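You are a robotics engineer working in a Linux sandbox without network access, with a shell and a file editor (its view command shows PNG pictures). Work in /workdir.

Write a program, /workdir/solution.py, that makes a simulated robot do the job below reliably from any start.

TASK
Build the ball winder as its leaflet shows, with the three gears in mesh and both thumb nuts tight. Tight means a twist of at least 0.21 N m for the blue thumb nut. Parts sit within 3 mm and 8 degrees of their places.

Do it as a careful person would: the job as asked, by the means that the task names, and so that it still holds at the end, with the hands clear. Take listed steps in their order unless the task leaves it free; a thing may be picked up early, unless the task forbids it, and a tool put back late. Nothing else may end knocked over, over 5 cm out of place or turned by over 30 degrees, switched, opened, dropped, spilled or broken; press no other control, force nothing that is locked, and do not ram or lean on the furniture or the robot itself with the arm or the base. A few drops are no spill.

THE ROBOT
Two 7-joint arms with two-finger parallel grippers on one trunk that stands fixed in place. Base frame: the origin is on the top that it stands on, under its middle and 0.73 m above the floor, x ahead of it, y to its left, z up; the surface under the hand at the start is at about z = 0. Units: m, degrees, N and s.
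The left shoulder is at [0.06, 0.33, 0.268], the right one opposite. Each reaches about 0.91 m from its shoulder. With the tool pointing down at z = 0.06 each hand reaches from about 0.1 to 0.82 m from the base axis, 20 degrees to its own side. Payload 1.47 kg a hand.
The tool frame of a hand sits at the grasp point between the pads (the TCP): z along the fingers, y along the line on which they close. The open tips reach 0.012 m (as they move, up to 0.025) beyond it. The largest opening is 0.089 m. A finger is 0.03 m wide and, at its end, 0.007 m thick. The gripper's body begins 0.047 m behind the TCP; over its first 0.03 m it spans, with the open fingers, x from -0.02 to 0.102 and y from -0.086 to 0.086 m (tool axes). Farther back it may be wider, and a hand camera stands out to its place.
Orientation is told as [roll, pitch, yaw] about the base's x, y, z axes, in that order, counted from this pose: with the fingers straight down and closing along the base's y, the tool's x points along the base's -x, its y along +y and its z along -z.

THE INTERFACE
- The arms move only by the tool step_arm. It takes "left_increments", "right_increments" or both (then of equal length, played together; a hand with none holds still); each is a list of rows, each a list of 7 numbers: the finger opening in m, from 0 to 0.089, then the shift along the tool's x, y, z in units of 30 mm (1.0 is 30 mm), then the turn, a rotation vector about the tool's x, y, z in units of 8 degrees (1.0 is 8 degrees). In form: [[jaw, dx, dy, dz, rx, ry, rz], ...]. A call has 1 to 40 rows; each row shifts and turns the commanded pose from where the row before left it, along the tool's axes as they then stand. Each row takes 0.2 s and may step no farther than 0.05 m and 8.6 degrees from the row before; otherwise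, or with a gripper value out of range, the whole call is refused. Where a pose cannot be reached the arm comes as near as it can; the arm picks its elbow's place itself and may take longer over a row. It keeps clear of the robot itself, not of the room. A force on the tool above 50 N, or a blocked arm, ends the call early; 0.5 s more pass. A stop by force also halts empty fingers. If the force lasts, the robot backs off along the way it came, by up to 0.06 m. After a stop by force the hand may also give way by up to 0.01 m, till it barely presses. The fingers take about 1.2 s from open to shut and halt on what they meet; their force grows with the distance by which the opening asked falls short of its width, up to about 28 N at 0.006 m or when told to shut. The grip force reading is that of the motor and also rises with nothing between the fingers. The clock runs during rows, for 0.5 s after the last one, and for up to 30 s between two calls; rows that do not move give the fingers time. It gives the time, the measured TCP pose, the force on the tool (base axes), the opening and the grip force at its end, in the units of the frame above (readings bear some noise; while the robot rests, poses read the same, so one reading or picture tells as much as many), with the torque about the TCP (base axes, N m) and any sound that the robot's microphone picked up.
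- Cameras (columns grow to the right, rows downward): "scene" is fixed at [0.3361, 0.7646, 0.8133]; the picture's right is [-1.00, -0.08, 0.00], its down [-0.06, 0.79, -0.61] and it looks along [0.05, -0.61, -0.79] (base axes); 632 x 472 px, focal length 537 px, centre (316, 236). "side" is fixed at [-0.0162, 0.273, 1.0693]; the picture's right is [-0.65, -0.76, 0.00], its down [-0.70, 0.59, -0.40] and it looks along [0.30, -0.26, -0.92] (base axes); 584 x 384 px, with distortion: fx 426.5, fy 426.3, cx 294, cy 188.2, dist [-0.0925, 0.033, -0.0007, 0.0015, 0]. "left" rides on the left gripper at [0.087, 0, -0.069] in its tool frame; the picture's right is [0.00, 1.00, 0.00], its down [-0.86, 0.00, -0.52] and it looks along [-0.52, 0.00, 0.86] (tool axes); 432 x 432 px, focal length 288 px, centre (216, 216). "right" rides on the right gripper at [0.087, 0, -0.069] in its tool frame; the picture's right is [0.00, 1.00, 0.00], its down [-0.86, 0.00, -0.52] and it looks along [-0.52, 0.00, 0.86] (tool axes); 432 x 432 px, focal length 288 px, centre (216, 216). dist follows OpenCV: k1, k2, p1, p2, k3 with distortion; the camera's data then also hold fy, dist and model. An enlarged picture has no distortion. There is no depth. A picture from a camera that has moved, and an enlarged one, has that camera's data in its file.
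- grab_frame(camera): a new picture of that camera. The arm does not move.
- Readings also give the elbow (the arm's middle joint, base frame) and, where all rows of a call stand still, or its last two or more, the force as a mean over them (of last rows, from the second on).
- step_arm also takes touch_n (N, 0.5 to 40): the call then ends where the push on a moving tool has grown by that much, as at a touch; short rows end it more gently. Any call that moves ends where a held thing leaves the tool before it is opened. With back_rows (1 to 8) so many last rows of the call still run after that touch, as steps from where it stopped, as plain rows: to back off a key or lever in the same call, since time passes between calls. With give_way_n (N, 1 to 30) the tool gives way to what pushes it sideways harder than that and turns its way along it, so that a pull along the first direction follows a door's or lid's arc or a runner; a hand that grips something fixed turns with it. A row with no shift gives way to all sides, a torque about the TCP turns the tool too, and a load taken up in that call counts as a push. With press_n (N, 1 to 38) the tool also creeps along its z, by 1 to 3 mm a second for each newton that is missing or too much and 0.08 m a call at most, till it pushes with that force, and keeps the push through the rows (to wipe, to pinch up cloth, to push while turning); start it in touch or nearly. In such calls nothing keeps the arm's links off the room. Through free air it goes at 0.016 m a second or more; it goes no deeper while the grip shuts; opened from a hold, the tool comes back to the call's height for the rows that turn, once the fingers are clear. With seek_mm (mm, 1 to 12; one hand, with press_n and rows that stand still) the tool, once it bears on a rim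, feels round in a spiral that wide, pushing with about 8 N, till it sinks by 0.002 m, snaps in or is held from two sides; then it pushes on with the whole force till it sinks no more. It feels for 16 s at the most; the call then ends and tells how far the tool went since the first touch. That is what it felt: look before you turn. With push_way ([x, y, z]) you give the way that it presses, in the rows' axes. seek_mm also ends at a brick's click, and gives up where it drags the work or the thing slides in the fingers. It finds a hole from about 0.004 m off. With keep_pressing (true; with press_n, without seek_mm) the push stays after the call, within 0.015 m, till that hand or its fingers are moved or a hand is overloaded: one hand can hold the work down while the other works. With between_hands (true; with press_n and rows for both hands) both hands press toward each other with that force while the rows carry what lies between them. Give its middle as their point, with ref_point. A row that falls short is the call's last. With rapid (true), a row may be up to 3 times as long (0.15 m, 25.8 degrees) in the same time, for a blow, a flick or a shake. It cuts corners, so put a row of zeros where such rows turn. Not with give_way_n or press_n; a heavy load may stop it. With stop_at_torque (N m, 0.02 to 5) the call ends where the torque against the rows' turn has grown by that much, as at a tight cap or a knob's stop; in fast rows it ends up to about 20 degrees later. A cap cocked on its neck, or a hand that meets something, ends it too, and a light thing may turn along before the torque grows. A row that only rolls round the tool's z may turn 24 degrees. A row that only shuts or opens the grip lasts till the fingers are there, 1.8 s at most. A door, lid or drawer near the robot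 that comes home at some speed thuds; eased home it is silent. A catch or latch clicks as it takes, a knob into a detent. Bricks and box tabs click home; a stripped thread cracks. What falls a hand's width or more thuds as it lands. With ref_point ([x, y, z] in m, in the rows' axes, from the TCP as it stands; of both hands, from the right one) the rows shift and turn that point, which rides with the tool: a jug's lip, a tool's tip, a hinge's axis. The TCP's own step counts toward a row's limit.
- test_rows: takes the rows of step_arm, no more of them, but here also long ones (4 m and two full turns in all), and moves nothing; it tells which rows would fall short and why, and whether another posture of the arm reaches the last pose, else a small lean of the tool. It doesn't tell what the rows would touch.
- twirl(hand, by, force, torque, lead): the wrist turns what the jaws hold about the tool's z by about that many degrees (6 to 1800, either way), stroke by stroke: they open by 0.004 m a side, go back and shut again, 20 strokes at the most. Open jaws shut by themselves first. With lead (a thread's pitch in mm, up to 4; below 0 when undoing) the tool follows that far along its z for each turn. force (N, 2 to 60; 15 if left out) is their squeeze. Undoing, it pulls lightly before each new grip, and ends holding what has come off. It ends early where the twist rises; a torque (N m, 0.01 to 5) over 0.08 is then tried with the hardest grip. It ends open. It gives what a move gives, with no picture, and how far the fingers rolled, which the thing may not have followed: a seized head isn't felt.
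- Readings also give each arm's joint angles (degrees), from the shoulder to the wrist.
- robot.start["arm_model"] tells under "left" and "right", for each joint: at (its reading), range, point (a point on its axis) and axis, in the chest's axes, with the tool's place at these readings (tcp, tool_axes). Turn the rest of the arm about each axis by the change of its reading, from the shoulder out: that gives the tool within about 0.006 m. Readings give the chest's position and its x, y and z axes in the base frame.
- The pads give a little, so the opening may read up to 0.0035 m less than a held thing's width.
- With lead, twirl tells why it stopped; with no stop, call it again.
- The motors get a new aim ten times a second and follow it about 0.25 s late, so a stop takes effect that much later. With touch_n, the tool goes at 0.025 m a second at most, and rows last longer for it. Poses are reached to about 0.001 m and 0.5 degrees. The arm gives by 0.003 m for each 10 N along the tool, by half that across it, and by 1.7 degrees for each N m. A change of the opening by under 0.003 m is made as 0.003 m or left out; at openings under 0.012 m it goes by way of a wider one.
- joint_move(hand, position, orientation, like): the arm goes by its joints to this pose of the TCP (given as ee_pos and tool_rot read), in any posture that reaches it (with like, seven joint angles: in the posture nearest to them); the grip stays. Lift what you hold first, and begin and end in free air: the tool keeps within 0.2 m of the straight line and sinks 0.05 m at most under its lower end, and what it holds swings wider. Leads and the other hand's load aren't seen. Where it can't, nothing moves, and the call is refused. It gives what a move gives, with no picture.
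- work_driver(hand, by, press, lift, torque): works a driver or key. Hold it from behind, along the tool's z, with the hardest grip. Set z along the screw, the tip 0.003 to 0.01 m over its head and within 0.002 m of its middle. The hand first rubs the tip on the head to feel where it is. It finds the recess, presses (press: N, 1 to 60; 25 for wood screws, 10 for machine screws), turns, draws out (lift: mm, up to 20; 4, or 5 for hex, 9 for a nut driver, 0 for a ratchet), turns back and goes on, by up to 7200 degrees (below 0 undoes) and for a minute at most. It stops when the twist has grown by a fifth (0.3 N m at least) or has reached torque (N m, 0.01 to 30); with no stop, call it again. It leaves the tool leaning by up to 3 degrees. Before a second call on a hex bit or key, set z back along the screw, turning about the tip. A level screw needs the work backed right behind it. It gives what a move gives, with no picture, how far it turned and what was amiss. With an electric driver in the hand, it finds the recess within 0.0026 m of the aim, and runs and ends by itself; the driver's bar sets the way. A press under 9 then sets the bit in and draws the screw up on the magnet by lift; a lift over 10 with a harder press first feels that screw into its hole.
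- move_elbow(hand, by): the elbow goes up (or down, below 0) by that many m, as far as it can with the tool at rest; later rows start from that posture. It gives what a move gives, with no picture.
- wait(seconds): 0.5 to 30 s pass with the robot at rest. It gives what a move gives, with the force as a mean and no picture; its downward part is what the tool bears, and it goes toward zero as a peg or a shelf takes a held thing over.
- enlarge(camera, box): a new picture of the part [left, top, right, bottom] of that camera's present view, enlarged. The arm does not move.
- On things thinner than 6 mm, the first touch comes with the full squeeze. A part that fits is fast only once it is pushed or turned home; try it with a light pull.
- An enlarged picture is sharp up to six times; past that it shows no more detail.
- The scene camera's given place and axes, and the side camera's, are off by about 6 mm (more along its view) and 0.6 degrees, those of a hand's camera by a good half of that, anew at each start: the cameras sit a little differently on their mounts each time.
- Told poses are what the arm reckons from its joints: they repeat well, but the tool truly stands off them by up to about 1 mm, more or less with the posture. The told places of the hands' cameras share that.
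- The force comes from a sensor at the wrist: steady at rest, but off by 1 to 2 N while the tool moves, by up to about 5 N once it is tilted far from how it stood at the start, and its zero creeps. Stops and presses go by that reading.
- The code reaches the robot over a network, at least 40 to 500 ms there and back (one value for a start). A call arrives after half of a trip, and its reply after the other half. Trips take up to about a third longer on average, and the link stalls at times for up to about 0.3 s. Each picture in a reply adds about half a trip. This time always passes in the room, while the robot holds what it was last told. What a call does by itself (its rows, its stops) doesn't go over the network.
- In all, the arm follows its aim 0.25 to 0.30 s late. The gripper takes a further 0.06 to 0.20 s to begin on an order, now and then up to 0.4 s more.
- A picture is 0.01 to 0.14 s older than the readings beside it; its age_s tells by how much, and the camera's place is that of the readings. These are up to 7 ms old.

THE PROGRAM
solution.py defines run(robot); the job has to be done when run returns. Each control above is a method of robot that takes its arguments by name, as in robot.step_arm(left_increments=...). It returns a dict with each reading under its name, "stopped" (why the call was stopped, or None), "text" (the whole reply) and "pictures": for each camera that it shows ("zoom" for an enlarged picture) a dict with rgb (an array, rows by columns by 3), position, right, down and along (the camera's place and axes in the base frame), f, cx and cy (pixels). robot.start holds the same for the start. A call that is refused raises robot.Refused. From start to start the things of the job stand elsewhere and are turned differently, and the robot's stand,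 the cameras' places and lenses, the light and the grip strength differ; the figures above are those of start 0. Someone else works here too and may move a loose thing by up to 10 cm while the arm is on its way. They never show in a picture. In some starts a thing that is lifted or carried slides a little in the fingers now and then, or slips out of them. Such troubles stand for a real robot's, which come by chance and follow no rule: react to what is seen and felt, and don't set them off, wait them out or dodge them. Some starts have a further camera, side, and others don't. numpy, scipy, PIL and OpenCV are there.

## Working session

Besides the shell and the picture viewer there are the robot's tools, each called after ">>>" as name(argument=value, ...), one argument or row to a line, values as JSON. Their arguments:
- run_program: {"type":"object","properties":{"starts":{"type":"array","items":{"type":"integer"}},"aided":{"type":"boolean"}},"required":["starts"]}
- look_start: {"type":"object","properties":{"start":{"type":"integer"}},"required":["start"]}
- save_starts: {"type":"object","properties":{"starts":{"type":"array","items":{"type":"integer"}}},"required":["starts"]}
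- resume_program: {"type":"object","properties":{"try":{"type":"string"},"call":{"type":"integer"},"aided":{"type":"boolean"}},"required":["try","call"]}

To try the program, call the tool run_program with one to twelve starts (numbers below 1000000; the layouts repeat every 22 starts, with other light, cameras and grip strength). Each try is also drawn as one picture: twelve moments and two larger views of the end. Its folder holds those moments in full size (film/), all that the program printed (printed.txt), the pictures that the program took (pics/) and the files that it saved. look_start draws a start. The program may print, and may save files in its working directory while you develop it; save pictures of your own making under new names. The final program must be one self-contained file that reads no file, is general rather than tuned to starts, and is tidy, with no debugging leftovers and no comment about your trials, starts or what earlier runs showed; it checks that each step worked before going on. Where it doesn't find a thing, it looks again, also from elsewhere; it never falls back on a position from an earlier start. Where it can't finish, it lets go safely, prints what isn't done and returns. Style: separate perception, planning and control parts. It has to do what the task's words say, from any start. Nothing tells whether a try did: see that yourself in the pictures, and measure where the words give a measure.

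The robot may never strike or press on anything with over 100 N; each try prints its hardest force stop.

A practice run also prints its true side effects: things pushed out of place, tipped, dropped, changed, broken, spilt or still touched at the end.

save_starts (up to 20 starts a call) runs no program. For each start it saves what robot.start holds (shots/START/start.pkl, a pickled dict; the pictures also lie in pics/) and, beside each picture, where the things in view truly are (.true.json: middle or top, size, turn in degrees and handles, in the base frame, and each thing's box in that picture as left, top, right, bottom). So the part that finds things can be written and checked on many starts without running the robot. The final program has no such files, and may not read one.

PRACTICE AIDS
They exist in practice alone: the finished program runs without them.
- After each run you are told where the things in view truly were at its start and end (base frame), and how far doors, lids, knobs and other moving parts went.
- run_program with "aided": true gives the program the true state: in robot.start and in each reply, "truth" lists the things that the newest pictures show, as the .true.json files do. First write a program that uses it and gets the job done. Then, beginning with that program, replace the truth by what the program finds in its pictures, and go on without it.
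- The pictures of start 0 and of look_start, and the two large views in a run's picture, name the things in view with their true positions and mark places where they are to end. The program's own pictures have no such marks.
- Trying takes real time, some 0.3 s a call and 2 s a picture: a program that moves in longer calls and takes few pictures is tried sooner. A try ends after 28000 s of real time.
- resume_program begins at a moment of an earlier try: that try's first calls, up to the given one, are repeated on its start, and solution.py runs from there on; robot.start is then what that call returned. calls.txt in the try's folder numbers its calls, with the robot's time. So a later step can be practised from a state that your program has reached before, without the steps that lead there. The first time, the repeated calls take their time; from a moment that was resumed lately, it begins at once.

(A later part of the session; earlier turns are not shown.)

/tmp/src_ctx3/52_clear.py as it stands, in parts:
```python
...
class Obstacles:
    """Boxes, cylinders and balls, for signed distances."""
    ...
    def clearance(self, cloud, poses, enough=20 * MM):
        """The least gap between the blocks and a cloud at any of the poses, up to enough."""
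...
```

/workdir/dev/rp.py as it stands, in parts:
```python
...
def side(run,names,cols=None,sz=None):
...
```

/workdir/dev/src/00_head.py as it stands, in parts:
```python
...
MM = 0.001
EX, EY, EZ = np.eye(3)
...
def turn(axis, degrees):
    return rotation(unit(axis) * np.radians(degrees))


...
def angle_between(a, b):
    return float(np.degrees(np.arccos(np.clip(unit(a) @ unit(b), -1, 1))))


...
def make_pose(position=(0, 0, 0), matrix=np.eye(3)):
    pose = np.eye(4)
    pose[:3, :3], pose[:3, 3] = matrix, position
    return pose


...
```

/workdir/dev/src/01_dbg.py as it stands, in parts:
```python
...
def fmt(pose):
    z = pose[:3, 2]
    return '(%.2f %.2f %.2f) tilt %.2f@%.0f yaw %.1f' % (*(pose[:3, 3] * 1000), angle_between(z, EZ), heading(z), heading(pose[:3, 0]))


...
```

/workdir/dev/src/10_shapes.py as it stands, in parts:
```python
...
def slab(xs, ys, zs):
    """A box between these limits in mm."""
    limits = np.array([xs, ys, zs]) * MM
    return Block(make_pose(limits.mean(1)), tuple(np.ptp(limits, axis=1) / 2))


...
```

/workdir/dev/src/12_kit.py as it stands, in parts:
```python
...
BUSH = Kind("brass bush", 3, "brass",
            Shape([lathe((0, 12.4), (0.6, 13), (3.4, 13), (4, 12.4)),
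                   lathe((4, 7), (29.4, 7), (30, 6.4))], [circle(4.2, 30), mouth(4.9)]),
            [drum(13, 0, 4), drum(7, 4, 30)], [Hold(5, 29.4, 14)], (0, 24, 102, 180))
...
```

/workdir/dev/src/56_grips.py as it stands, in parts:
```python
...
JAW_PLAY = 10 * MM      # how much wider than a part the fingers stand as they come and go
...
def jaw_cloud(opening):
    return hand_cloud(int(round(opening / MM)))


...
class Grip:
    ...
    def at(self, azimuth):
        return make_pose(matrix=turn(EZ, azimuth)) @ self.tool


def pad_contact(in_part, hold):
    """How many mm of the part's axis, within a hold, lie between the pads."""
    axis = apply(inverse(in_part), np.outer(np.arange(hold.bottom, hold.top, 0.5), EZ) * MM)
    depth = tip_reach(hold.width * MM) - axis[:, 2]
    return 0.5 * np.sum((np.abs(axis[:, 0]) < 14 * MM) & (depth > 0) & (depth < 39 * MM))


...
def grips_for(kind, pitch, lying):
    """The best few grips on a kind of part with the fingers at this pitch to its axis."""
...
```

```bash
cd /workdir/runs; awk '/^#24[0-9] |^#25[0-3] /' 027_start9/trace.txt | cut -c1-250; echo; grep -h -A12 "===== crank gear" 027_start{2,6,14,19,20}/notes.txt | grep -E "plan|in hand|slid|sought|left " | cut -c1-150; echo; grep -c TROUBLE 027_*/notes.txt
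```

```text
#241 393.8 step_arm left 1 {} [268.90 380.90 72.80] [-0.1, -44.9, -99.0] F [0.3, -0.8, -0.5] M [0.03, 0.02, -0.08] jaw 0.042 0.1 None 
#242 396.1 step_arm left 8 {'touch_n': 6} [266.70 360.20 51.80] [-0.1, -44.9, -99.0] F [0.3, -0.7, -0.5] M [0.02, 0.0, -0.09] jaw 0.042 0.0 None 
#243 397.6 step_arm left 1 {} [266.30 360.30 52.10] [0.1, -44.9, -99.3] F [0.5, -1.1, -0.2] M [0.01, -0.11, -0.09] jaw 0.0305 26.2 None 
#244 399.5 step_arm left 6 {'touch_n': 7.0} [265.90 360.50 81.80] [-0.1, -44.9, -99.1] F [0.0, -0.6, -1.4] M [0.02, -0.02, -0.06] jaw 0.0305 27.1 None 
#245 400.8 wait left 0 {'seconds': 0.6} [265.80 360.50 81.60] [-0.1, -44.9, -99.1] F [0.2, -0.7, -1.6] M [0.01, 0.01, -0.08] jaw 0.0305 27.6 None 
#247 404.0 step_arm left 7 {} [265.80 360.50 203.80] [-0.2, -44.9, -99.0] F [0.2, -0.8, -2.0] M [-0.01, 0.01, -0.07] jaw 0.0305 27.5 None 
#248 405.7 joint_move left 0 {} [265.40 360.70 404.00] [-0.4, -45.1, -99.0] F [0.6, -0.6, -1.7] M [0.01, 0.04, -0.12] jaw 0.0305 27.0 None 
#249 407.1 joint_move left 0 {} [246.60 312.30 424.10] [2.5, -40.2, -116.3] F [4.2, -1.8, 0.2] M [0.0, -0.15, 0.03] jaw 0.032 27.3 stopped (left hand): the arm was blocked; the commanded pose is now the measured one 
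#250 408.4 joint_move left 0 {} [265.40 360.70 404.20] [-0.4, -45.2, -99.0] F [0.2, -0.8, -1.8] M [0.0, 0.01, -0.08] jaw 0.0307 26.7 None 
#251 410.6 joint_move left 0 {} [229.70 386.40 406.90] [9.0, -39.2, -132.1] F [0.0, -1.1, -1.3] M [0.11, -0.01, -0.09] jaw 0.0307 27.1 None 
#252 412.2 joint_move left 0 {} [284.70 417.60 332.40] [9.8, -40.2, -159.1] F [0.1, -1.3, -0.4] M [0.19, -0.07, -0.14] jaw 0.0307 26.9 None 
#253 414.0 joint_move left 0 {} [363.30 369.80 202.90] [-0.2, -44.4, 177.8] F [0.2, -1.6, 0.1] M [0.17, -0.13, -0.18] jaw 0.0307 27.2 None 

#231 plan crank gear left direct cost 2.5 (0.00 0.00 38.21) tilt 180.00@0 yaw -45.0
#248 in hand crank gear support 0.83 (0.25 0.06 -1.19) tilt 0.13@125 yaw -0.2
#264 in hand crank gear support 0.80 (-0.06 0.08 -0.08) tilt 0.03@-121 yaw -0.1
#266 slid (0.56 0.01 -1.17) tilt 0.10@-74 yaw -0.2 dF [0.6 0.  0.5] 
#268 in hand crank gear support 0.78 (-0.02 0.04 -0.10) tilt 0.04@-96 yaw -0.0
#230 plan crank gear right direct cost 1.5 (4.32 -0.00 41.51) tilt 165.00@180 yaw -0.0
#245 in hand crank gear support 0.76 (0.82 -0.01 -0.61) tilt 0.19@128 yaw -0.0
#251 in hand crank gear support 0.75 (-0.38 -0.05 -0.12) tilt 0.11@59 yaw 0.1
#253 slid (0.52 0.33 -0.57) tilt 0.29@-43 yaw -0.2 dF [0.5 2.3 3. ] 
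#255 in hand crank gear support 0.68 (0.03 0.05 -0.11) tilt 0.12@-146 yaw -0.0
#255    left (0.65 0.38 -0.68) tilt 0.28@-66 yaw -0.3
#328 plan crank gear right direct cost 1.5 (4.32 -0.00 41.51) tilt 165.00@180 yaw -0.0
#343 in hand crank gear support 0.83 (-0.04 -0.20 -0.48) tilt 0.08@134 yaw -0.1
#349 in hand crank gear support 0.81 (0.34 -0.03 -5.62) tilt 0.62@-180 yaw -0.0
#351 slid (-0.07 0.07 -0.27) tilt 0.14@6 yaw 0.2 dF [-0.7  0.5  3.7] 
#353 in hand crank gear support 0.79 (0.05 0.01 -0.07) tilt 0.10@-176 yaw -0.0
#353    left (0.08 0.18 -0.34) tilt 0.04@9 yaw 0.2
#292 plan crank gear left direct cost 2.5 (0.00 0.00 38.21) tilt 180.00@0 yaw 135.0
#309 in hand crank gear support 0.86 (-0.37 0.13 -0.66) tilt 0.14@-5 yaw -0.4
#322 in hand crank gear support 0.82 (0.05 -0.06 -0.15) tilt 0.10@-160 yaw -0.1
#324 slid (0.51 0.25 -0.82) tilt 0.26@152 yaw -0.1 dF [0.2 0.2 1.3] 
#326 in hand crank gear support 0.81 (-0.02 0.06 -0.02) tilt 0.16@-65 yaw 0.0
#297 plan crank gear left direct cost 3.1 (0.00 0.00 38.21) tilt 180.00@0 yaw -135.0
#314 in hand crank gear support 0.85 (-0.11 0.00 -0.90) tilt 0.11@84 yaw 0.1
#326 in hand crank gear support 0.79 (0.19 0.22 -0.17) tilt 0.02@-153 yaw 0.1
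#328 slid (-0.16 -0.11 -0.60) tilt 0.07@-133 yaw -0.0 dF [-0.3 -0.1  2.6] 
#330 in hand crank gear support 0.79 (-0.05 -0.03 0.01) tilt 0.13@37 yaw 0.1
#330    left (-0.11 -0.14 -0.59) tilt 0.09@160 yaw 0.1

027_start10/notes.txt:0
027_start14/notes.txt:2
027_start19/notes.txt:1
027_start2/notes.txt:1
027_start20/notes.txt:1
027_start3/notes.txt:13
027_start6/notes.txt:2
027_start9/notes.txt:11
```

```bash
cd /workdir/runs; for s in 2 14 19 20; do echo "### $s"; grep -E "TROUBLE|STAGED|search|gone|RECOVER|REFUSED|MISS|UNSURE|try_travel" 027_start$s/notes.txt | cut -c1-200; done; echo "### 6"; awk '/===== yarn guide/{p=1} p' 027_start6/notes.txt | head -50 | cut -c1-220
```

```text
### 2
#250 REFUSED joint_move it found no way there; nothing moved
#251 REFUSED joint_move it found no way there; nothing moved
#320 REFUSED joint_move it found no way there; nothing moved
#321 REFUSED joint_move it found no way there; nothing moved
#323 REFUSED joint_move it found no way there; nothing moved
#323 TROUBLE joint_move refused: it found no way there; nothing moved
#342 REFUSED joint_move it found no way there; nothing moved
#485 plan thumb nut on the crank axle right STAGED cost 1.0 (2.18 -3.78 32.64) tilt 165.00@120 yaw -60.0
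#514 plan thumb nut on the crank axle right STAGED cost 1.0 (2.18 -3.78 32.64) tilt 165.00@120 yaw -60.0
#528 plan thumb nut on the crank axle right STAGED cost 1.0 (2.18 -3.78 32.64) tilt 165.00@120 yaw -60.0
#580 plan thumb nut on the crank axle left STAGED cost 1.0 (1.13 4.21 32.64) tilt 165.00@-105 yaw 75.0
#825 plan inner tension post left STAGED cost 4.6 (-18.95 0.00 35.50) tilt 90.00@0 yaw 180.0
#841 plan inner tension post left STAGED cost 4.3 (-18.95 0.00 35.50) tilt 90.00@0 yaw 180.0
#953 REFUSED joint_move it found no way there; nothing moved
### 14
#138 remeasure brass bush 2 score 0.22 0.00 support 0.38 0.01 (512.70 248.43 9.28) tilt 0.00@-173 yaw 0.0 -> (512.16 248.72 9.26) tilt 0.00@-173 yaw 0.0 UNSURE
#138 TROUBLE the brass bush does not lie as it did
#144 gone brass bush (512.70 248.43 9.28) tilt 0.00@-173 yaw 0.0
#144 search brass bush
#253 TROUBLE the brass bush slipped from the fingers
#254 search brass bush
#261 REFUSED joint_move it found no way there; nothing moved
#262 REFUSED joint_move it found no way there; nothing moved
#263 REFUSED joint_move it found no way there; nothing moved
#263 try_travel joint_move refused: it found no way there; nothing moved
#419 REFUSED joint_move it found no way there; nothing moved
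#663 REFUSED joint_move it found no way there; nothing moved
#784 REFUSED joint_move it found no way there; nothing moved
#865 REFUSED joint_move it found no way there; nothing moved
### 19
#171 remeasure brass bush 2 score 0.23 0.00 support 0.41 0.01 (445.68 151.54 9.27) tilt 0.00@-127 yaw 0.0 -> (444.71 150.66 9.29) tilt 0.00@-127 yaw 0.0 UNSURE
#171 TROUBLE the brass bush does not lie as it did
#179 gone brass bush (445.68 151.54 9.27) tilt 0.00@-127 yaw 0.0
#179 search brass bush
#311 REFUSED joint_move it found no way there; nothing moved
#311 REFUSED joint_move it found no way there; nothing moved
#389 REFUSED joint_move it found no way there; nothing moved
#389 REFUSED joint_move it found no way there; nothing moved
#526 plan thumb nut on the crank axle right STAGED cost 0.9 (4.21 1.13 32.64) tilt 165.00@-165 yaw 15.0
### 20
#225 TROUBLE the brass bush slipped from the fingers
#225 search brass bush
#317 REFUSED joint_move it found no way there; nothing moved
#576 REFUSED joint_move it found no way there; nothing moved
### 6
#723 ===== yarn guide
#723 plan yarn guide right direct cost 5.6 (-8.41 0.00 50.00) tilt 150.00@0 yaw 180.0
#731 remeasure yarn guide 1 score 0.50 0.49 support 0.46 0.46 (334.92 -390.42 11.29) tilt 0.15@-172 yaw 90.9 -> (334.37 -388.47 11.02) tilt 0.00@8 yaw 91.0 UNSURE
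#738 study yarn guide 3 score 0.49 support 0.45 (334.92 -390.42 11.29) tilt 0.15@-172 yaw 90.9 -> (334.37 -390.15 11.65) tilt 0.06@116 yaw 89.9
#738 plan yarn guide right direct cost 5.7 (-8.41 0.00 50.00) tilt 150.00@0 yaw 180.0
#745 remeasure yarn guide 4 score 0.50 0.53 support 0.47 0.53 (334.37 -390.15 11.65) tilt 0.06@116 yaw 89.9 -> (334.47 -389.37 11.38) tilt 0.00@-14 yaw 90.1 UNSURE
#752 study yarn guide 3 score 0.51 support 0.48 (334.37 -390.15 11.65) tilt 0.06@116 yaw 89.9 -> (334.12 -390.26 11.63) tilt 0.06@53 yaw 89.9
#752 plan yarn guide right direct cost 5.7 (-8.41 0.00 50.00) tilt 150.00@0 yaw 180.0
#759 remeasure yarn guide 4 score 0.50 0.50 support 0.48 0.48 (334.12 -390.26 11.63) tilt 0.06@53 yaw 89.9 -> (334.54 -389.45 11.40) tilt 0.00@-13 yaw 90.0 UNSURE
#766 study yarn guide 3 score 0.51 support 0.48 (334.12 -390.26 11.63) tilt 0.06@53 yaw 89.9 -> (334.28 -390.06 11.71) tilt 0.07@0 yaw 89.9
#766 plan yarn guide right direct cost 5.7 (-8.41 0.00 50.00) tilt 150.00@0 yaw 180.0
#773 remeasure yarn guide 4 score 0.50 0.51 support 0.48 0.50 (334.28 -390.06 11.71) tilt 0.07@0 yaw 89.9 -> (334.54 -389.28 11.39) tilt 0.00@-14 yaw 90.0 UNSURE
#780 study yarn guide 3 score 0.50 support 0.47 (334.28 -390.06 11.71) tilt 0.07@0 yaw 89.9 -> (334.26 -390.10 11.75) tilt 0.09@59 yaw 89.9
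#780 plan yarn guide right direct cost 5.7 (-8.41 0.00 50.00) tilt 150.00@0 yaw 180.0
#787 remeasure yarn guide 4 score 0.50 0.52 support 0.48 0.52 (334.26 -390.10 11.75) tilt 0.09@59 yaw 89.9 -> (334.67 -389.41 11.42) tilt 0.00@-16 yaw 89.9 UNSURE
#794 study yarn guide 3 score 0.51 support 0.48 (334.26 -390.10 11.75) tilt 0.09@59 yaw 89.9 -> (334.34 -389.98 11.54) tilt 0.04@9 yaw 89.7
#794 plan yarn guide right direct cost 5.7 (-8.41 0.00 50.00) tilt 150.00@0 yaw 180.0
#801 remeasure yarn guide 4 score 0.51 0.53 support 0.49 0.53 (334.34 -389.98 11.54) tilt 0.04@9 yaw 89.7 -> (334.49 -389.49 11.36) tilt 0.00@11 yaw 89.9 UNSURE
#808 study yarn guide 3 score 0.52 support 0.49 (334.34 -389.98 11.54) tilt 0.04@9 yaw 89.7 -> (334.13 -390.57 11.34) tilt 0.17@82 yaw 89.8
#808 plan yarn guide right direct cost 5.7 (-8.41 0.00 50.00) tilt 150.00@0 yaw 180.0
#815 remeasure yarn guide 4 score 0.51 0.49 support 0.49 0.47 (334.13 -390.57 11.34) tilt 0.17@82 yaw 89.8 -> (334.43 -389.43 11.31) tilt 0.00@-5 yaw 90.0 UNSURE
#822 study yarn guide 3 score 0.51 support 0.48 (334.13 -390.57 11.34) tilt 0.17@82 yaw 89.8 -> (333.99 -390.24 11.78) tilt 0.12@15 yaw 89.9
#822 plan yarn guide right direct cost 5.7 (-8.41 0.00 50.00) tilt 150.00@0 yaw 180.0
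#829 remeasure yarn guide 4 score 0.50 0.52 support 0.48 0.52 (333.99 -390.24 11.78) tilt 0.12@15 yaw 89.9 -> (334.56 -389.28 11.44) tilt 0.00@-16 yaw 90.2 UNSURE
#836 study yarn guide 3 score 0.50 support 0.48 (333.99 -390.24 11.78) tilt 0.12@15 yaw 89.9 -> (334.18 -390.22 11.40) tilt 0.06@34 yaw 90.0
#836 plan yarn guide right direct cost 5.7 (-8.41 0.00 50.00) tilt 150.00@0 yaw 180.0
#843 remeasure yarn guide 4 score 0.50 0.50 support 0.48 0.49 (334.18 -390.22 11.40) tilt 0.06@34 yaw 90.0 -> (334.36 -389.57 11.25) tilt 0.00@-4 yaw 90.4 UNSURE
#850 study yarn guide 3 score 0.51 support 0.49 (334.18 -390.22 11.40) tilt 0.06@34 yaw 90.0 -> (334.04 -390.35 11.28) tilt 0.10@30 yaw 90.0
#850 plan yarn guide right direct cost 5.7 (-8.41 0.00 50.00) tilt 150.00@0 yaw 180.0
#857 remeasure yarn guide 4 score 0.51 0.54 support 0.50 0.55 (334.04 -390.35 11.28) tilt 0.10@30 yaw 90.0 -> (334.43 -389.26 11.25) tilt 0.00@-13 yaw 89.9 OK
#860 remeasure yarn guide 5 score 0.52 0.54 support 0.51 0.55 (334.43 -389.26 11.25) tilt 0.00@-13 yaw 89.9 -> (334.61 -389.21 11.29) tilt 0.00@-11 yaw 89.4 OK
#863 gripped yarn guide True opening 11.9 of 12.0 (17.50 -0.26 47.29) tilt 150.00@179 yaw -180.0 F [ 0.4 -0.1  0.2]
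#866 in hand yarn guide support 0.64 (3.80 -0.04 -3.07) tilt 9.95@0 yaw 1.4
#875 sight support 0.50 [-0.36 0.09 -0.08] sd [0.14 0.23 0.12]
#876 in hand yarn guide support 0.76 (1.57 0.07 -2.94) tilt 1.16@-13 yaw -0.1
#877 lined up (0.48 -0.14 17.93) tilt 0.15@-44 yaw -0.0 F [ 0.1 -0.3  0.3]
#878 slid (-0.61 -0.60 13.18) tilt 0.21@-8 yaw -0.0 dF [ 0.7 -0.6  0.7] stopped in row 8 (
#879    pressed (297.70 -158.70 79.70) tilt 138.90@87 yaw -92.7 [-1.7 -2.8  6.9] None
#880    eased (297.90 -158.50 79.80) tilt 138.90@87 yaw -92.7 [ 0.1 -0.7  0.4] None
#880 sought (1.45 -1.39 13.41) tilt 0.20@-120 yaw -1.3 dF [ 0.  -0.4  0.1] 
#882 in hand yarn guide support 0.75 (-0.62 0.15 -0.09) tilt 0.48@-25 yaw 0.0
#882    left (0.84 -1.08 13.32) tilt 0.50@-49 yaw -1.1
#888 sight support 0.49 [-0.18 0.07 -0.29] sd [0.14 0.24 0.12]
#889 in hand yarn guide support 0.73 (0.89 -0.03 0.02) tilt 0.07@176 yaw 0.0
#890 lined up (-0.20 -0.06 18.36) tilt 0.31@-139 yaw -0.0 F [ 0.2 -0.4  0.2]
#891 slid (-0.28 0.25 13.32) tilt 0.25@-123 yaw -0.0 dF [ 0.5 -0.5  0.7] stopped in row 8 (
#892    pressed (294.20 -162.40 79.20) tilt 138.79@86 yaw -92.0 [ 2.8 -2.2  6.6] None
#893    eased (293.90 -162.30 79.30) tilt 138.69@86 yaw -92.0 [ 0.2 -0.7  0.5] None
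#893 sought (-1.91 2.32 13.14) tilt 0.32@76 yaw -1.1 dF [ 0.  -0.3  0.3] 
#895 in hand yarn guide support 0.73 (-1.21 -0.03 -0.12) tilt 1.52@2 yaw 0.1
```

```bash
cd /workdir/runs; awk '/===== yarn guide/{p=1} p' 027_start6/notes.txt | tail -n +51 | cut -c1-200; ls 027_start6 | grep -E "o0(8[5-9]|9)" | tr '\n' ' '; cat ../dev/rp.py
```

```text
#895    left (-3.11 2.41 13.12) tilt 1.64@12 yaw -1.0
#901 sight support 0.48 [-0.29 0.25 -0.15] sd [0.14 0.24 0.12]
#902 in hand yarn guide support 0.71 (1.44 0.05 0.30) tilt 1.32@-179 yaw 0.2
#903 lined up (-0.04 0.02 18.22) tilt 0.19@-70 yaw 0.2 F [ 0.3 -0.5 -0.1]
#904 slid (-0.63 -0.27 13.52) tilt 0.13@-57 yaw 0.2 dF [ 0.3 -0.1  1. ] stopped in row 8 (
#905    pressed (298.70 -154.90 71.60) tilt 136.40@89 yaw -90.8 [-0.6  0.2  0.9] stopped in row 5 (right hand): it sank and bears again, or is held from two sides; the commanded pose is now the measur
#906    eased (298.60 -154.90 71.70) tilt 136.40@89 yaw -90.8 [0.1 0.  0.9] None
#906 sought (7.69 -0.98 6.57) tilt 2.07@-169 yaw 1.1 dF [-0.2  0.5  1. ] 
#907    pressed (298.70 -155.00 70.20) tilt 135.80@89 yaw -90.7 [ 0.5 -0.6 17.3] None
#908    eased (298.70 -154.70 70.20) tilt 136.10@89 yaw -90.6 [0.6 0.4 1.9] None
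#908 pushed (8.16 -1.09 5.21) tilt 2.35@-172 yaw 1.3 dF [0.3 0.9 2. ] 
#910 in hand yarn guide support 0.74 (-2.08 0.09 -0.38) tilt 2.39@-4 yaw 0.0
#910    left (6.08 -1.04 5.19) tilt 0.44@-96 yaw 1.3
#912 TROUBLE the yarn guide does not go on
#914 REFUSED joint_move it found no way there; nothing moved
#917 POSTURE [  6.  -0. -17. 122. -60.  18.  18.] [ -8.  -0.  -4. 122. -60.  18.  18.]
#926 in hand yarn guide support 0.67 (-4.39 0.07 0.36) tilt 16.91@-3 yaw 0.1
#928 set down yarn guide (314.74 -370.47 23.06) tilt 92.00@0 yaw 180.0 (313.98 -370.98 23.96) tilt 92.13@0 yaw 179.2 stopped in row 10 (right hand): the force on the tool changed by as much as was ask
#931 plan yarn guide right direct cost 6.8 (-18.07 0.00 46.00) tilt 150.00@0 yaw 180.0
#947 study yarn guide 3 score 0.33 support 0.29 (313.98 -370.98 23.06) tilt 92.00@0 yaw 180.0 -> (313.75 -370.04 22.48) tilt 91.92@-1 yaw -106.5
#947 gone yarn guide (313.98 -370.98 23.06) tilt 92.00@0 yaw 180.0
#947 search yarn guide
#964    candidate 0.50 (314.15 -365.20 16.52) tilt 89.00@-3 yaw 59.1
#975 study yarn guide 3 score 0.57 support 0.50 (314.15 -365.20 16.52) tilt 89.00@-3 yaw 59.1 -> (313.95 -365.57 16.30) tilt 88.95@-3 yaw -60.6
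#975 plan yarn guide right direct cost 7.7 (-24.72 0.00 42.77) tilt 120.00@-0 yaw -0.0
#983 remeasure yarn guide 4 score 0.58 0.65 support 0.51 0.57 (313.95 -365.57 16.30) tilt 88.95@-3 yaw -60.6 -> (313.64 -365.44 16.74) tilt 89.33@-3 yaw -37.1 OK
#985 gripped yarn guide False opening 22.1 of 12.0 (-24.50 0.28 49.89) tilt 120.17@0 yaw 0.2 F [-0.3 -0.8  0.7]
#987 TROUBLE the fingers did not close on the yarn guide
o0850_study0.jpg o0850_study1.jpg o0850_study2.jpg o0857_loose.jpg o0860_loose.jpg o0866_held.jpg o0875_sight.jpg o0876_held.jpg o0882_held.jpg o0888_sight.jpg o0889_held.jpg o0895_held.jpg o0901_sight.jpg o0902_held.jpg o0910_held.jpg o0926_held.jpg o0947_gone.jpg o0947_study0.jpg o0947_study1.jpg o0947_study2.jpg o0975_study0.jpg o0975_study1.jpg o0975_study2.jpg o0983_loose.jpg import pickle,glob,cv2
def replies(run):
    out=[]
    with open(glob.glob(f'/workdir/runs/*{run}/replies.pkl')[-1],'rb') as f:
        while True:
            try: out.append(pickle.load(f))
            except EOFError: break
    return out
def calls(run): return [r for r in replies(run) if r[0]!='refused']
def side(run,names,cols=None,sz=None):
    import numpy as np
    d=glob.glob(f'/workdir/runs/*{run}')[-1]
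    ims=[cv2.imread(f) for n in names for f in sorted(glob.glob(f'{d}/{n}*.jpg'))]
    if sz: ims=[cv2.resize(i,(sz,sz),interpolation=cv2.INTER_AREA) for i in ims]
    cols=cols or len(ims)
    while len(ims)%cols: ims.append(ims[0]*0)
    cv2.imwrite('/workdir/v/a.png',np.vstack([np.hstack(ims[i:i+cols]) for i in range(0,len(ims),cols)]))
```

```bash
cd /workdir/runs; awk '/===== bush/{p=1} p' 027_start10/notes.txt | grep -vE "sight|lined|slid|left \(|POSTURE" | cut -c1-190 | head -80
```

```text
#120 ===== bush on the spool axle
#125 plan bush on the spool axle left direct cost 0.1 (0.00 0.00 31.40) tilt 180.00@0 yaw 60.0
#132 remeasure brass bush 1 score 0.85 0.85 support 0.76 0.76 (464.81 121.18 9.28) tilt 0.11@-115 yaw -0.0 -> (464.70 122.04 8.92) tilt 0.00@177 yaw -0.0 OK
#135 remeasure brass bush 2 score 0.86 0.88 support 0.80 0.84 (464.70 122.04 8.92) tilt 0.00@177 yaw -0.0 -> (464.31 121.68 8.75) tilt 0.00@-164 yaw -0.0 OK
#138 gripped brass bush True opening 13.5 of 14.0 (0.10 0.01 32.05) tilt 179.80@-1 yaw 60.0 F [0.1 0.  0.2]
#141 in hand brass bush support 0.85 (-0.56 -0.08 -0.59) tilt 0.26@56 yaw 0.0
#149 in hand brass bush support 0.80 (-0.04 -0.07 -0.10) tilt 0.11@-117 yaw 0.0
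#153 in hand brass bush support 0.78 (-0.16 0.47 -1.10) tilt 4.96@-117 yaw -0.1
#158 seated brass bush 1 score 0.85 support 0.80 (0.13 0.44 -0.44) tilt 0.14@4 yaw -0.0
#158 ===== bush on the idler axle
#158 plan bush on the idler axle left direct cost 6.2 (10.35 -10.35 36.81) tilt 120.00@135 yaw -45.0
#174 study brass bush 3 score 0.87 support 0.85 (179.32 272.42 4.43) tilt 25.78@-180 yaw -0.0 -> (179.61 273.18 5.19) tilt 26.64@180 yaw -0.0
#174 plan bush on the idler axle left direct cost 6.5 (5.50 -9.53 36.81) tilt 120.00@120 yaw -60.0
#181 remeasure brass bush 4 score 0.84 0.82 support 0.85 0.82 (179.61 273.18 5.19) tilt 26.64@180 yaw -0.0 -> (179.35 273.19 5.98) tilt 26.45@-180 yaw -0.0 OK
#184 gripped brass bush True opening 13.2 of 14.0 (26.81 -0.19 28.21) tilt 119.86@180 yaw -74.3 F [0.3 0.3 0.2]
#187 in hand brass bush support 0.82 (-0.19 1.12 -0.02) tilt 0.71@-71 yaw -0.1
#195 in hand brass bush support 0.88 (-0.08 0.05 0.01) tilt 0.14@34 yaw 0.1
#198    pressed (363.70 -67.70 66.20) tilt 119.70@-150 yaw 30.0 [ 0.4  0.6 -0.1] stopped in row 5 (left hand): it sank and bears again, or is held from two sides; the commanded pose is now t
#199    eased (363.80 -67.90 66.20) tilt 119.70@-150 yaw 30.0 [ 0.4  0.4 -0.5] None
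#199 sought (-1.32 2.49 -0.60) tilt 0.96@-61 yaw -0.2 dF [-0.3  0.1  0.7] 
#201 in hand brass bush support 0.91 (0.49 -0.79 -0.16) tilt 1.45@129 yaw -0.2
#206 seated brass bush 1 score 0.00 support 0.00 (0.00 0.00 -0.00) tilt 0.00@42 yaw 0.0
#209 seated brass bush 2 score 0.88 support 0.87 (0.29 0.73 -1.04) tilt 0.21@24 yaw -0.0
#209 ===== bush on the crank axle
#209 plan bush on the crank axle left STAGED cost 4.8 (-20.84 0.00 18.00) tilt 75.00@0 yaw 0.0
#223 study brass bush 3 score 0.85 support 0.84 (430.00 383.96 11.84) tilt 101.17@93 yaw -90.1 -> (430.15 384.36 12.29) tilt 102.32@93 yaw -89.8
#223 plan bush on the crank axle left STAGED cost 4.8 (-20.84 0.00 20.00) tilt 75.00@0 yaw 0.0
#230 remeasure brass bush 4 score 0.86 0.90 support 0.85 0.87 (430.15 384.36 12.29) tilt 102.32@93 yaw -89.8 -> (430.45 384.38 12.46) tilt 102.41@93 yaw -89.8 OK
#233 remeasure brass bush 5 score 0.87 0.88 support 0.85 0.85 (430.45 384.38 12.46) tilt 102.41@93 yaw -89.8 -> (430.32 384.26 12.75) tilt 102.42@93 yaw -89.8 OK
#236 gripped brass bush True opening 14.0 of 14.0 (25.18 0.45 15.09) tilt 74.88@-180 yaw -0.6 F [0.4 0.4 0. ]
#239 in hand brass bush support 0.89 (0.69 -0.51 -0.74) tilt 0.12@10 yaw 0.0
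#241 REFUSED joint_move it found no way there; nothing moved
#242 REFUSED joint_move it found no way there; nothing moved
#251 in hand brass bush support 0.91 (-0.06 0.12 -0.06) tilt 0.20@-98 yaw -0.2
#253 set down brass bush (351.99 239.72 22.72) tilt 102.00@0 yaw 180.0 (351.99 240.26 21.67) tilt 102.01@-0 yaw -179.4 stopped in row 11 (left hand): the force on the tool changed by as much
#256 plan bush on the crank axle left direct cost 5.4 (-23.97 0.00 31.42) tilt 135.00@0 yaw 180.0
#274 study brass bush 3 score 0.85 support 0.86 (351.99 240.26 22.72) tilt 102.00@0 yaw 180.0 -> (352.64 240.90 21.54) tilt 102.34@0 yaw -180.0
#276 plan bush on the crank axle right STAGED cost 3.5 (-20.84 0.00 20.00) tilt 75.00@0 yaw 0.0
#285 remeasure brass bush 4 score 0.85 0.88 support 0.86 0.85 (352.64 240.90 21.54) tilt 102.34@0 yaw -180.0 -> (353.31 240.55 21.88) tilt 102.32@0 yaw -180.0 OK
#288 remeasure brass bush 5 score 0.86 0.89 support 0.86 0.87 (353.31 240.55 21.88) tilt 102.32@0 yaw -180.0 -> (353.43 240.43 22.32) tilt 102.35@0 yaw -180.0 OK
#291 gripped brass bush True opening 14.0 of 14.0 (24.51 -0.13 15.14) tilt 74.95@-180 yaw -0.0 F [ 0.1 -0.2  0.3]
#294 in hand brass bush support 0.88 (0.36 -0.09 -0.72) tilt 0.29@-43 yaw -0.2
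#299 in hand brass bush support 0.87 (0.00 -0.01 -0.03) tilt 0.06@-157 yaw -0.0
#301 set down brass bush (351.99 239.72 22.72) tilt 102.00@0 yaw 180.0 (352.43 240.49 21.83) tilt 101.80@-0 yaw 179.8 stopped in row 12 (right hand): the force on the tool changed by as much
#309 plan bush on the crank axle left direct cost 5.4 (-23.97 0.00 31.42) tilt 135.00@0 yaw 180.0
#328 study brass bush 3 score 0.85 support 0.86 (352.43 240.49 22.72) tilt 102.00@0 yaw 180.0 -> (352.25 241.34 21.54) tilt 102.35@0 yaw -180.0
#330 plan bush on the crank axle right STAGED cost 3.5 (-20.84 0.00 20.00) tilt 75.00@0 yaw 0.0
#339 remeasure brass bush 4 score 0.86 0.88 support 0.86 0.85 (352.25 241.34 21.54) tilt 102.35@0 yaw -180.0 -> (352.93 241.03 21.77) tilt 102.30@-0 yaw -180.0 OK
#342 remeasure brass bush 5 score 0.86 0.88 support 0.86 0.85 (352.93 241.03 21.77) tilt 102.30@-0 yaw -180.0 -> (352.86 240.83 22.29) tilt 102.37@-0 yaw -180.0 OK
#345 gripped brass bush True opening 14.0 of 14.0 (24.16 0.78 15.34) tilt 75.03@-180 yaw -0.2 F [ 0.   0.1 -0.2]
#348 in hand brass bush support 0.88 (0.40 -0.07 -0.65) tilt 0.25@-61 yaw -0.2
#353 in hand brass bush support 0.86 (0.01 -0.01 -0.02) tilt 0.16@124 yaw 0.1
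#355 set down brass bush (351.99 239.72 22.72) tilt 102.00@0 yaw 180.0 (351.23 239.39 21.63) tilt 101.70@0 yaw 180.0 stopped in row 12 (right hand): the force on the tool changed by as much 
#363 plan bush on the crank axle left direct cost 5.4 (-23.97 0.00 31.42) tilt 135.00@0 yaw 180.0
#382 study brass bush 3 score 0.85 support 0.86 (351.23 239.39 22.72) tilt 102.00@0 yaw 180.0 -> (351.32 240.12 21.51) tilt 102.34@0 yaw -180.0
#384 plan bush on the crank axle right STAGED cost 3.5 (-20.84 0.00 20.00) tilt 75.00@0 yaw 0.0
#393 remeasure brass bush 4 score 0.85 0.88 support 0.86 0.84 (351.32 240.12 21.51) tilt 102.34@0 yaw -180.0 -> (352.05 240.08 21.83) tilt 102.31@0 yaw -180.0 OK
#396 remeasure brass bush 5 score 0.86 0.88 support 0.86 0.85 (352.05 240.08 21.83) tilt 102.31@0 yaw -180.0 -> (352.13 239.83 22.14) tilt 102.38@0 yaw -180.0 OK
#399 gripped brass bush True opening 14.0 of 14.0 (24.67 0.47 15.50) tilt 75.12@-180 yaw 0.1 F [ 0.1 -0.1  0.1]
#402 in hand brass bush support 0.86 (0.24 -0.10 -0.70) tilt 0.18@-6 yaw -0.0
#407 in hand brass bush support 0.86 (0.02 -0.00 -0.00) tilt 0.07@162 yaw -0.0
#409 set down brass bush (351.99 239.72 22.72) tilt 102.00@0 yaw 180.0 (351.93 239.62 21.60) tilt 101.69@0 yaw 179.8 stopped in row 12 (right hand): the force on the tool changed by as much 
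#417 plan bush on the crank axle left direct cost 5.4 (-23.97 0.00 31.42) tilt 135.00@0 yaw 180.0
#436 study brass bush 3 score 0.84 support 0.86 (351.93 239.62 22.72) tilt 102.00@0 yaw 180.0 -> (351.66 240.48 21.55) tilt 102.34@0 yaw -180.0
#438 plan bush on the crank axle right STAGED cost 3.5 (-20.84 0.00 20.00) tilt 75.00@0 yaw 0.0
#447 remeasure brass bush 4 score 0.84 0.87 support 0.85 0.82 (351.66 240.48 21.55) tilt 102.34@0 yaw -180.0 -> (352.28 240.23 21.81) tilt 102.31@-0 yaw -180.0 OK
#450 remeasure brass bush 5 score 0.85 0.89 support 0.85 0.86 (352.28 240.23 21.81) tilt 102.31@-0 yaw -180.0 -> (352.42 240.06 22.21) tilt 102.34@-0 yaw -180.0 OK
#453 gripped brass bush True opening 14.0 of 14.0 (24.40 -0.28 15.30) tilt 75.06@180 yaw -0.1 F [-0.1  0.1  0. ]
#456 in hand brass bush support 0.88 (-0.11 -0.18 -0.57) tilt 0.30@-10 yaw -0.1
#461 in hand brass bush support 0.87 (0.05 -0.00 0.01) tilt 0.10@155 yaw -0.0
#463 set down brass bush (351.99 239.72 22.72) tilt 102.00@0 yaw 180.0 (351.58 239.78 21.80) tilt 101.84@-0 yaw -179.8 stopped in row 12 (right hand): the force on the tool changed by as muc
#471 plan bush on the crank axle left direct cost 5.4 (-23.97 0.00 31.42) tilt 135.00@0 yaw 180.0
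#490 study brass bush 3 score 0.85 support 0.86 (351.58 239.78 22.72) tilt 102.00@0 yaw 180.0 -> (351.59 240.88 21.66) tilt 102.36@0 yaw -180.0
#492 plan bush on the crank axle right STAGED cost 3.5 (-20.84 0.00 20.00) tilt 75.00@0 yaw 0.0
#501 remeasure brass bush 4 score 0.85 0.88 support 0.86 0.84 (351.59 240.88 21.66) tilt 102.36@0 yaw -180.0 -> (352.22 240.57 21.95) tilt 102.32@0 yaw -180.0 OK
#504 remeasure brass bush 5 score 0.86 0.90 support 0.86 0.86 (352.22 240.57 21.95) tilt 102.32@0 yaw -180.0 -> (352.14 240.54 22.32) tilt 102.37@0 yaw -180.0 OK
#507 gripped brass bush True opening 14.0 of 14.0 (24.52 -0.51 15.00) tilt 74.83@-180 yaw -0.2 F [0.1 0.2 0.7]
#510 in hand brass bush support 0.88 (0.28 -0.23 -0.52) tilt 0.31@22 yaw 0.1
#515 in hand brass bush support 0.87 (-0.02 0.02 -0.02) tilt 0.10@118 yaw 0.0
#517 set down brass bush (351.99 239.72 22.72) tilt 102.00@0 yaw 180.0 (351.13 239.72 22.22) tilt 102.01@-0 yaw 179.5 stopped in row 12 (right hand): the force on the tool changed by as much
```

```bash
cd /workdir/dev; cat t31.py; cat > t38.py <<'E'
from t31 import *
for pitch in (30,45,60,75):
    for g in grips_for(BUSH,pitch,True):
        out=[]
        for z in (22.72,21.5):
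            pose=make_pose([0.35,0.24,z*MM],turn(EY,102.3))
            ground=Obstacles([slab((-1000,1000),(-1000,1000),(-100,9.3))])
            best=max((min(ground.clearance(jaw_cloud(o),pose@g.at(a)) for o in (g.width-MM,g.width+JAW_PLAY)),a) for a in g.azimuths if angle_between((pose@g.at(a))[:3,2],-EZ)<66) if pitch>30 else (0,0)
            out.append('%.1f@%d'%(best[0]/MM,best[1]))
        print(pitch,fmt(g.tool),'cost %.1f'%g.cost,'contact',pad_contact(g.tool,BUSH.holds[0]),out)
E
python3 t38.py
```

```text
from t21 import *
from collections import Counter
def why(space,kind,pose,in_part,width):
    tool=pose@in_part;lean=angle_between(tool[:3,2],-EZ)
    if lean>=MOST_LEAN: return None
    ob=space.obstacles
    for op in (width-MM,width+JAW_PLAY):
        d=ob.distances(apply(tool,jaw_cloud(op).fine));
        if d.min()<0.9*MM: return 'hit%d'%d.min(0).argmin()
    if not len(space.postures(tool,step=5)[0]): return 'posture'
    s=Site(space,kind,[pose],30*MM*EZ,True)
    contact=tool;empty,loaded=jaw_cloud(width+JAW_PLAY),loaded_cloud(kind,inverse(in_part),width)
    withdrawn,lifted=withdrawal(kind,pose,contact,width),shifted(contact,s.lift)
    ew=[contact,withdrawn,aloft(space,withdrawn,empty)];lw=[contact,lifted,aloft(space,lifted,loaded)]
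    own=Obstacles([b.at(pose) for b in kind.blocks])
    for i,(th,cl,way) in enumerate(((ob,empty,ew),(own,empty,ew),(ob,jaw_cloud(width),lw[:2]),(ob,loaded,lw[1:]))):
        if th.clearance(cl,between(way),2*MM)<0.8*MM: return 'way%d'%i
    return 'OK' if s._visit(pose,in_part,width) else 'follow'
def case(n,kind,xy):
    b=bench(n);part=min(b.of_kind(kind),key=lambda p:distance(p.pose[:2,3]*1000,xy))
    for st in STEPS:
        if st.kind is kind: break
        p=[q for q in b.of_kind(st.kind,'loose')][0];p.pose=st.seat(b).poses[0];p.state='fitted'
    sp=spaces_for(b,part);print('==',n,kind.name,fmt(part.pose))
    for pitch in range(-165,181,15):
        if abs(abs(pitch)-part.tilt)<66:
            print(pitch,len(grips_for(kind,pitch,part.tilt>60)),{h:dict(Counter(w for g in grips_for(kind,pitch,part.tilt>60) for a in g.azimuths for w in [why(sp[h],kind,part.pose,g.at(a),g.width)] if w)) for h in HANDS})
    return b,part,sp
if __name__=='__main__':
  for c in ((120,BUSH,(428,385)),(109,BUSH,(167,0)),(109,NUT,(152,-357)),(113,NUT,(132,26))): case(*c)
30 (8.45 0.00 36.06) tilt 150.00@180 yaw 180.00 cost 0.7 contact 17.0 ['0.0@0', '0.0@0']
30 (8.45 0.00 40.06) tilt 150.00@180 yaw 180.00 cost 0.9 contact 13.0 ['0.0@0', '0.0@0']
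30 (8.45 0.00 44.06) tilt 150.00@180 yaw 180.00 cost 1.4 contact 9.0 ['0.0@0', '0.0@0']
30 (1.15 0.00 36.06) tilt 150.00@180 yaw 180.00 cost 0.9 contact 21.5 ['0.0@0', '0.0@0']
30 (1.15 0.00 40.06) tilt 150.00@180 yaw 180.00 cost 0.9 contact 17.5 ['0.0@0', '0.0@0']
30 (0.42 0.00 36.06) tilt 150.00@180 yaw 180.00 cost 1.0 contact 22.0 ['0.0@0', '0.0@0']
30 (0.42 0.00 40.06) tilt 150.00@180 yaw 180.00 cost 1.0 contact 18.0 ['0.0@0', '0.0@0']
30 (-0.13 0.00 36.06) tilt 150.00@180 yaw 180.00 cost 1.2 contact 21.0 ['0.0@0', '0.0@0']
30 (-0.13 0.00 40.06) tilt 150.00@180 yaw 180.00 cost 1.2 contact 17.0 ['0.0@0', '0.0@0']
30 (18.11 0.00 32.06) tilt 150.00@180 yaw 180.00 cost 1.1 contact 15.0 ['0.0@0', '0.0@0']
30 (18.11 0.00 34.06) tilt 150.00@180 yaw 180.00 cost 1.2 contact 13.5 ['0.0@0', '0.0@0']
30 (20.16 0.00 32.06) tilt 150.00@180 yaw 180.00 cost 1.6 contact 10.5 ['0.0@0', '0.0@0']
30 (20.16 0.00 34.06) tilt 150.00@180 yaw 180.00 cost 1.6 contact 10.5 ['0.0@0', '0.0@0']
30 (21.52 0.00 32.06) tilt 150.00@180 yaw 180.00 cost 2.3 contact 7.0 ['0.0@0', '0.0@0']
30 (21.52 0.00 34.06) tilt 150.00@180 yaw 180.00 cost 2.3 contact 7.0 ['0.0@0', '0.0@0']
45 (11.95 0.00 35.42) tilt 135.00@180 yaw 180.00 cost 1.2 contact 17.0 ['-29.7@180', '-31.0@180']
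45 (11.95 0.00 39.42) tilt 135.00@180 yaw 180.00 cost 1.4 contact 13.0 ['-30.6@180', '-31.8@180']
45 (11.95 0.00 43.42) tilt 135.00@180 yaw 180.00 cost 1.9 contact 9.0 ['-31.4@180', '-32.7@180']
45 (6.29 0.00 35.42) tilt 135.00@180 yaw 180.00 cost 1.5 contact 20.0 ['-35.3@180', '-36.5@180']
45 (6.29 0.00 39.42) tilt 135.00@180 yaw 180.00 cost 1.5 contact 16.0 ['-36.1@180', '-37.3@180']
45 (6.29 0.00 35.42) tilt 135.00@180 yaw 180.00 cost 1.6 contact 20.0 ['-35.3@180', '-36.5@180']
45 (6.29 0.00 39.42) tilt 135.00@180 yaw 180.00 cost 1.6 contact 16.0 ['-36.1@180', '-37.3@180']
45 (6.29 0.00 35.42) tilt 135.00@180 yaw 180.00 cost 1.8 contact 20.0 ['-35.3@180', '-36.5@180']
45 (6.29 0.00 39.42) tilt 135.00@180 yaw 180.00 cost 1.8 contact 16.0 ['-36.1@180', '-37.3@180']
45 (20.43 0.00 31.42) tilt 135.00@180 yaw 180.00 cost 1.8 contact 12.5 ['-20.6@180', '-21.8@180']
45 (20.43 0.00 33.42) tilt 135.00@180 yaw 180.00 cost 2.0 contact 10.5 ['-21.0@180', '-22.2@180']
45 (22.56 0.00 31.42) tilt 135.00@180 yaw 180.00 cost 2.2 contact 10.0 ['-18.5@180', '-19.7@180']
45 (22.56 0.00 33.42) tilt 135.00@180 yaw 180.00 cost 2.5 contact 8.5 ['-19.0@180', '-20.2@180']
45 (23.97 0.00 31.42) tilt 135.00@180 yaw 180.00 cost 2.9 contact 7.0 ['-17.1@180', '-18.4@180']
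45 (23.97 0.00 33.42) tilt 135.00@180 yaw 180.00 cost 2.9 contact 7.0 ['-17.6@180', '-18.8@180']
60 (14.63 0.00 32.81) tilt 120.00@180 yaw 180.00 cost 1.8 contact 21.0 ['-8.5@180', '-9.7@180']
60 (14.63 0.00 36.81) tilt 120.00@180 yaw 180.00 cost 1.8 contact 17.0 ['-9.3@180', '-10.6@180']
60 (14.63 0.00 40.81) tilt 120.00@180 yaw 180.00 cost 2.1 contact 13.0 ['-10.2@180', '-11.4@180']
60 (11.00 0.00 32.81) tilt 120.00@180 yaw 180.00 cost 2.1 contact 19.0 ['-12.0@180', '-13.3@180']
60 (11.00 0.00 36.81) tilt 120.00@180 yaw 180.00 cost 2.2 contact 15.0 ['-12.9@180', '-14.1@180']
60 (11.73 0.00 32.81) tilt 120.00@180 yaw 180.00 cost 2.2 contact 19.5 ['-11.3@180', '-12.5@180']
60 (11.73 0.00 36.81) tilt 120.00@180 yaw 180.00 cost 2.3 contact 15.5 ['-12.2@180', '-13.4@180']
60 (12.28 0.00 32.81) tilt 120.00@180 yaw 180.00 cost 2.4 contact 19.5 ['-10.8@180', '-12.0@180']
60 (12.28 0.00 36.81) tilt 120.00@180 yaw 180.00 cost 2.5 contact 15.5 ['-11.6@180', '-12.9@180']
60 (21.37 0.00 32.81) tilt 120.00@180 yaw 180.00 cost 2.8 contact 9.5 ['-1.9@180', '-3.1@180']
60 (21.37 0.00 34.81) tilt 120.00@180 yaw 180.00 cost 3.2 contact 7.5 ['-2.3@180', '-3.6@180']
60 (23.42 0.00 32.81) tilt 120.00@180 yaw 180.00 cost 3.6 contact 6.0 ['0.1@180', '-1.1@180']
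60 (24.78 0.00 28.81) tilt 120.00@180 yaw 180.00 cost 3.4 contact 7.5 ['2.3@180', '1.1@180']
75 (16.32 0.00 28.40) tilt 105.00@180 yaw 180.00 cost 2.6 contact 19.5 ['-6.2@180', '-7.4@180']
75 (16.32 0.00 32.40) tilt 105.00@180 yaw 180.00 cost 2.6 contact 15.5 ['-7.0@180', '-8.3@180']
75 (16.32 0.00 36.40) tilt 105.00@180 yaw 180.00 cost 3.0 contact 11.5 ['-7.9@180', '-9.1@180']
75 (14.96 0.00 28.40) tilt 105.00@180 yaw 180.00 cost 2.9 contact 19.5 ['-7.5@180', '-8.7@180']
75 (14.96 0.00 32.40) tilt 105.00@180 yaw 180.00 cost 2.9 contact 15.5 ['-8.4@180', '-9.6@180']
75 (16.37 0.00 28.40) tilt 105.00@180 yaw 180.00 cost 3.0 contact 19.5 ['-6.1@180', '-7.4@180']
75 (16.37 0.00 32.40) tilt 105.00@180 yaw 180.00 cost 3.0 contact 15.5 ['-7.0@180', '-8.2@180']
75 (17.43 0.00 28.40) tilt 105.00@180 yaw 180.00 cost 3.1 contact 20.0 ['-5.1@180', '-6.3@180']
75 (17.43 0.00 32.40) tilt 105.00@180 yaw 180.00 cost 3.2 contact 16.0 ['-6.0@180', '-7.2@180']
75 (20.84 0.00 28.40) tilt 105.00@180 yaw 180.00 cost 2.9 contact 19.5 ['-1.8@180', '-3.0@180']
75 (20.84 0.00 30.40) tilt 105.00@180 yaw 180.00 cost 2.9 contact 17.5 ['-2.2@180', '-3.4@180']
75 (22.68 0.00 28.40) tilt 105.00@180 yaw 180.00 cost 3.3 contact 12.5 ['0.0@180', '-1.2@180']
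75 (22.68 0.00 30.40) tilt 105.00@180 yaw 180.00 cost 3.5 contact 10.5 ['-0.4@180', '-1.6@180']
75 (23.90 0.00 28.40) tilt 105.00@180 yaw 180.00 cost 4.1 contact 8.0 ['1.2@180', '-0.0@180']
75 (23.90 0.00 30.40) tilt 105.00@180 yaw 180.00 cost 4.5 contact 6.0 ['0.8@180', '-0.4@180']
```

```bash
cd /workdir/dev; python3 -c "
import rp; rp.side('027_start6',['o0860','o0866','o0875','o0876','o0902','o0910'],3,560)"
```

```text
(no output)
```

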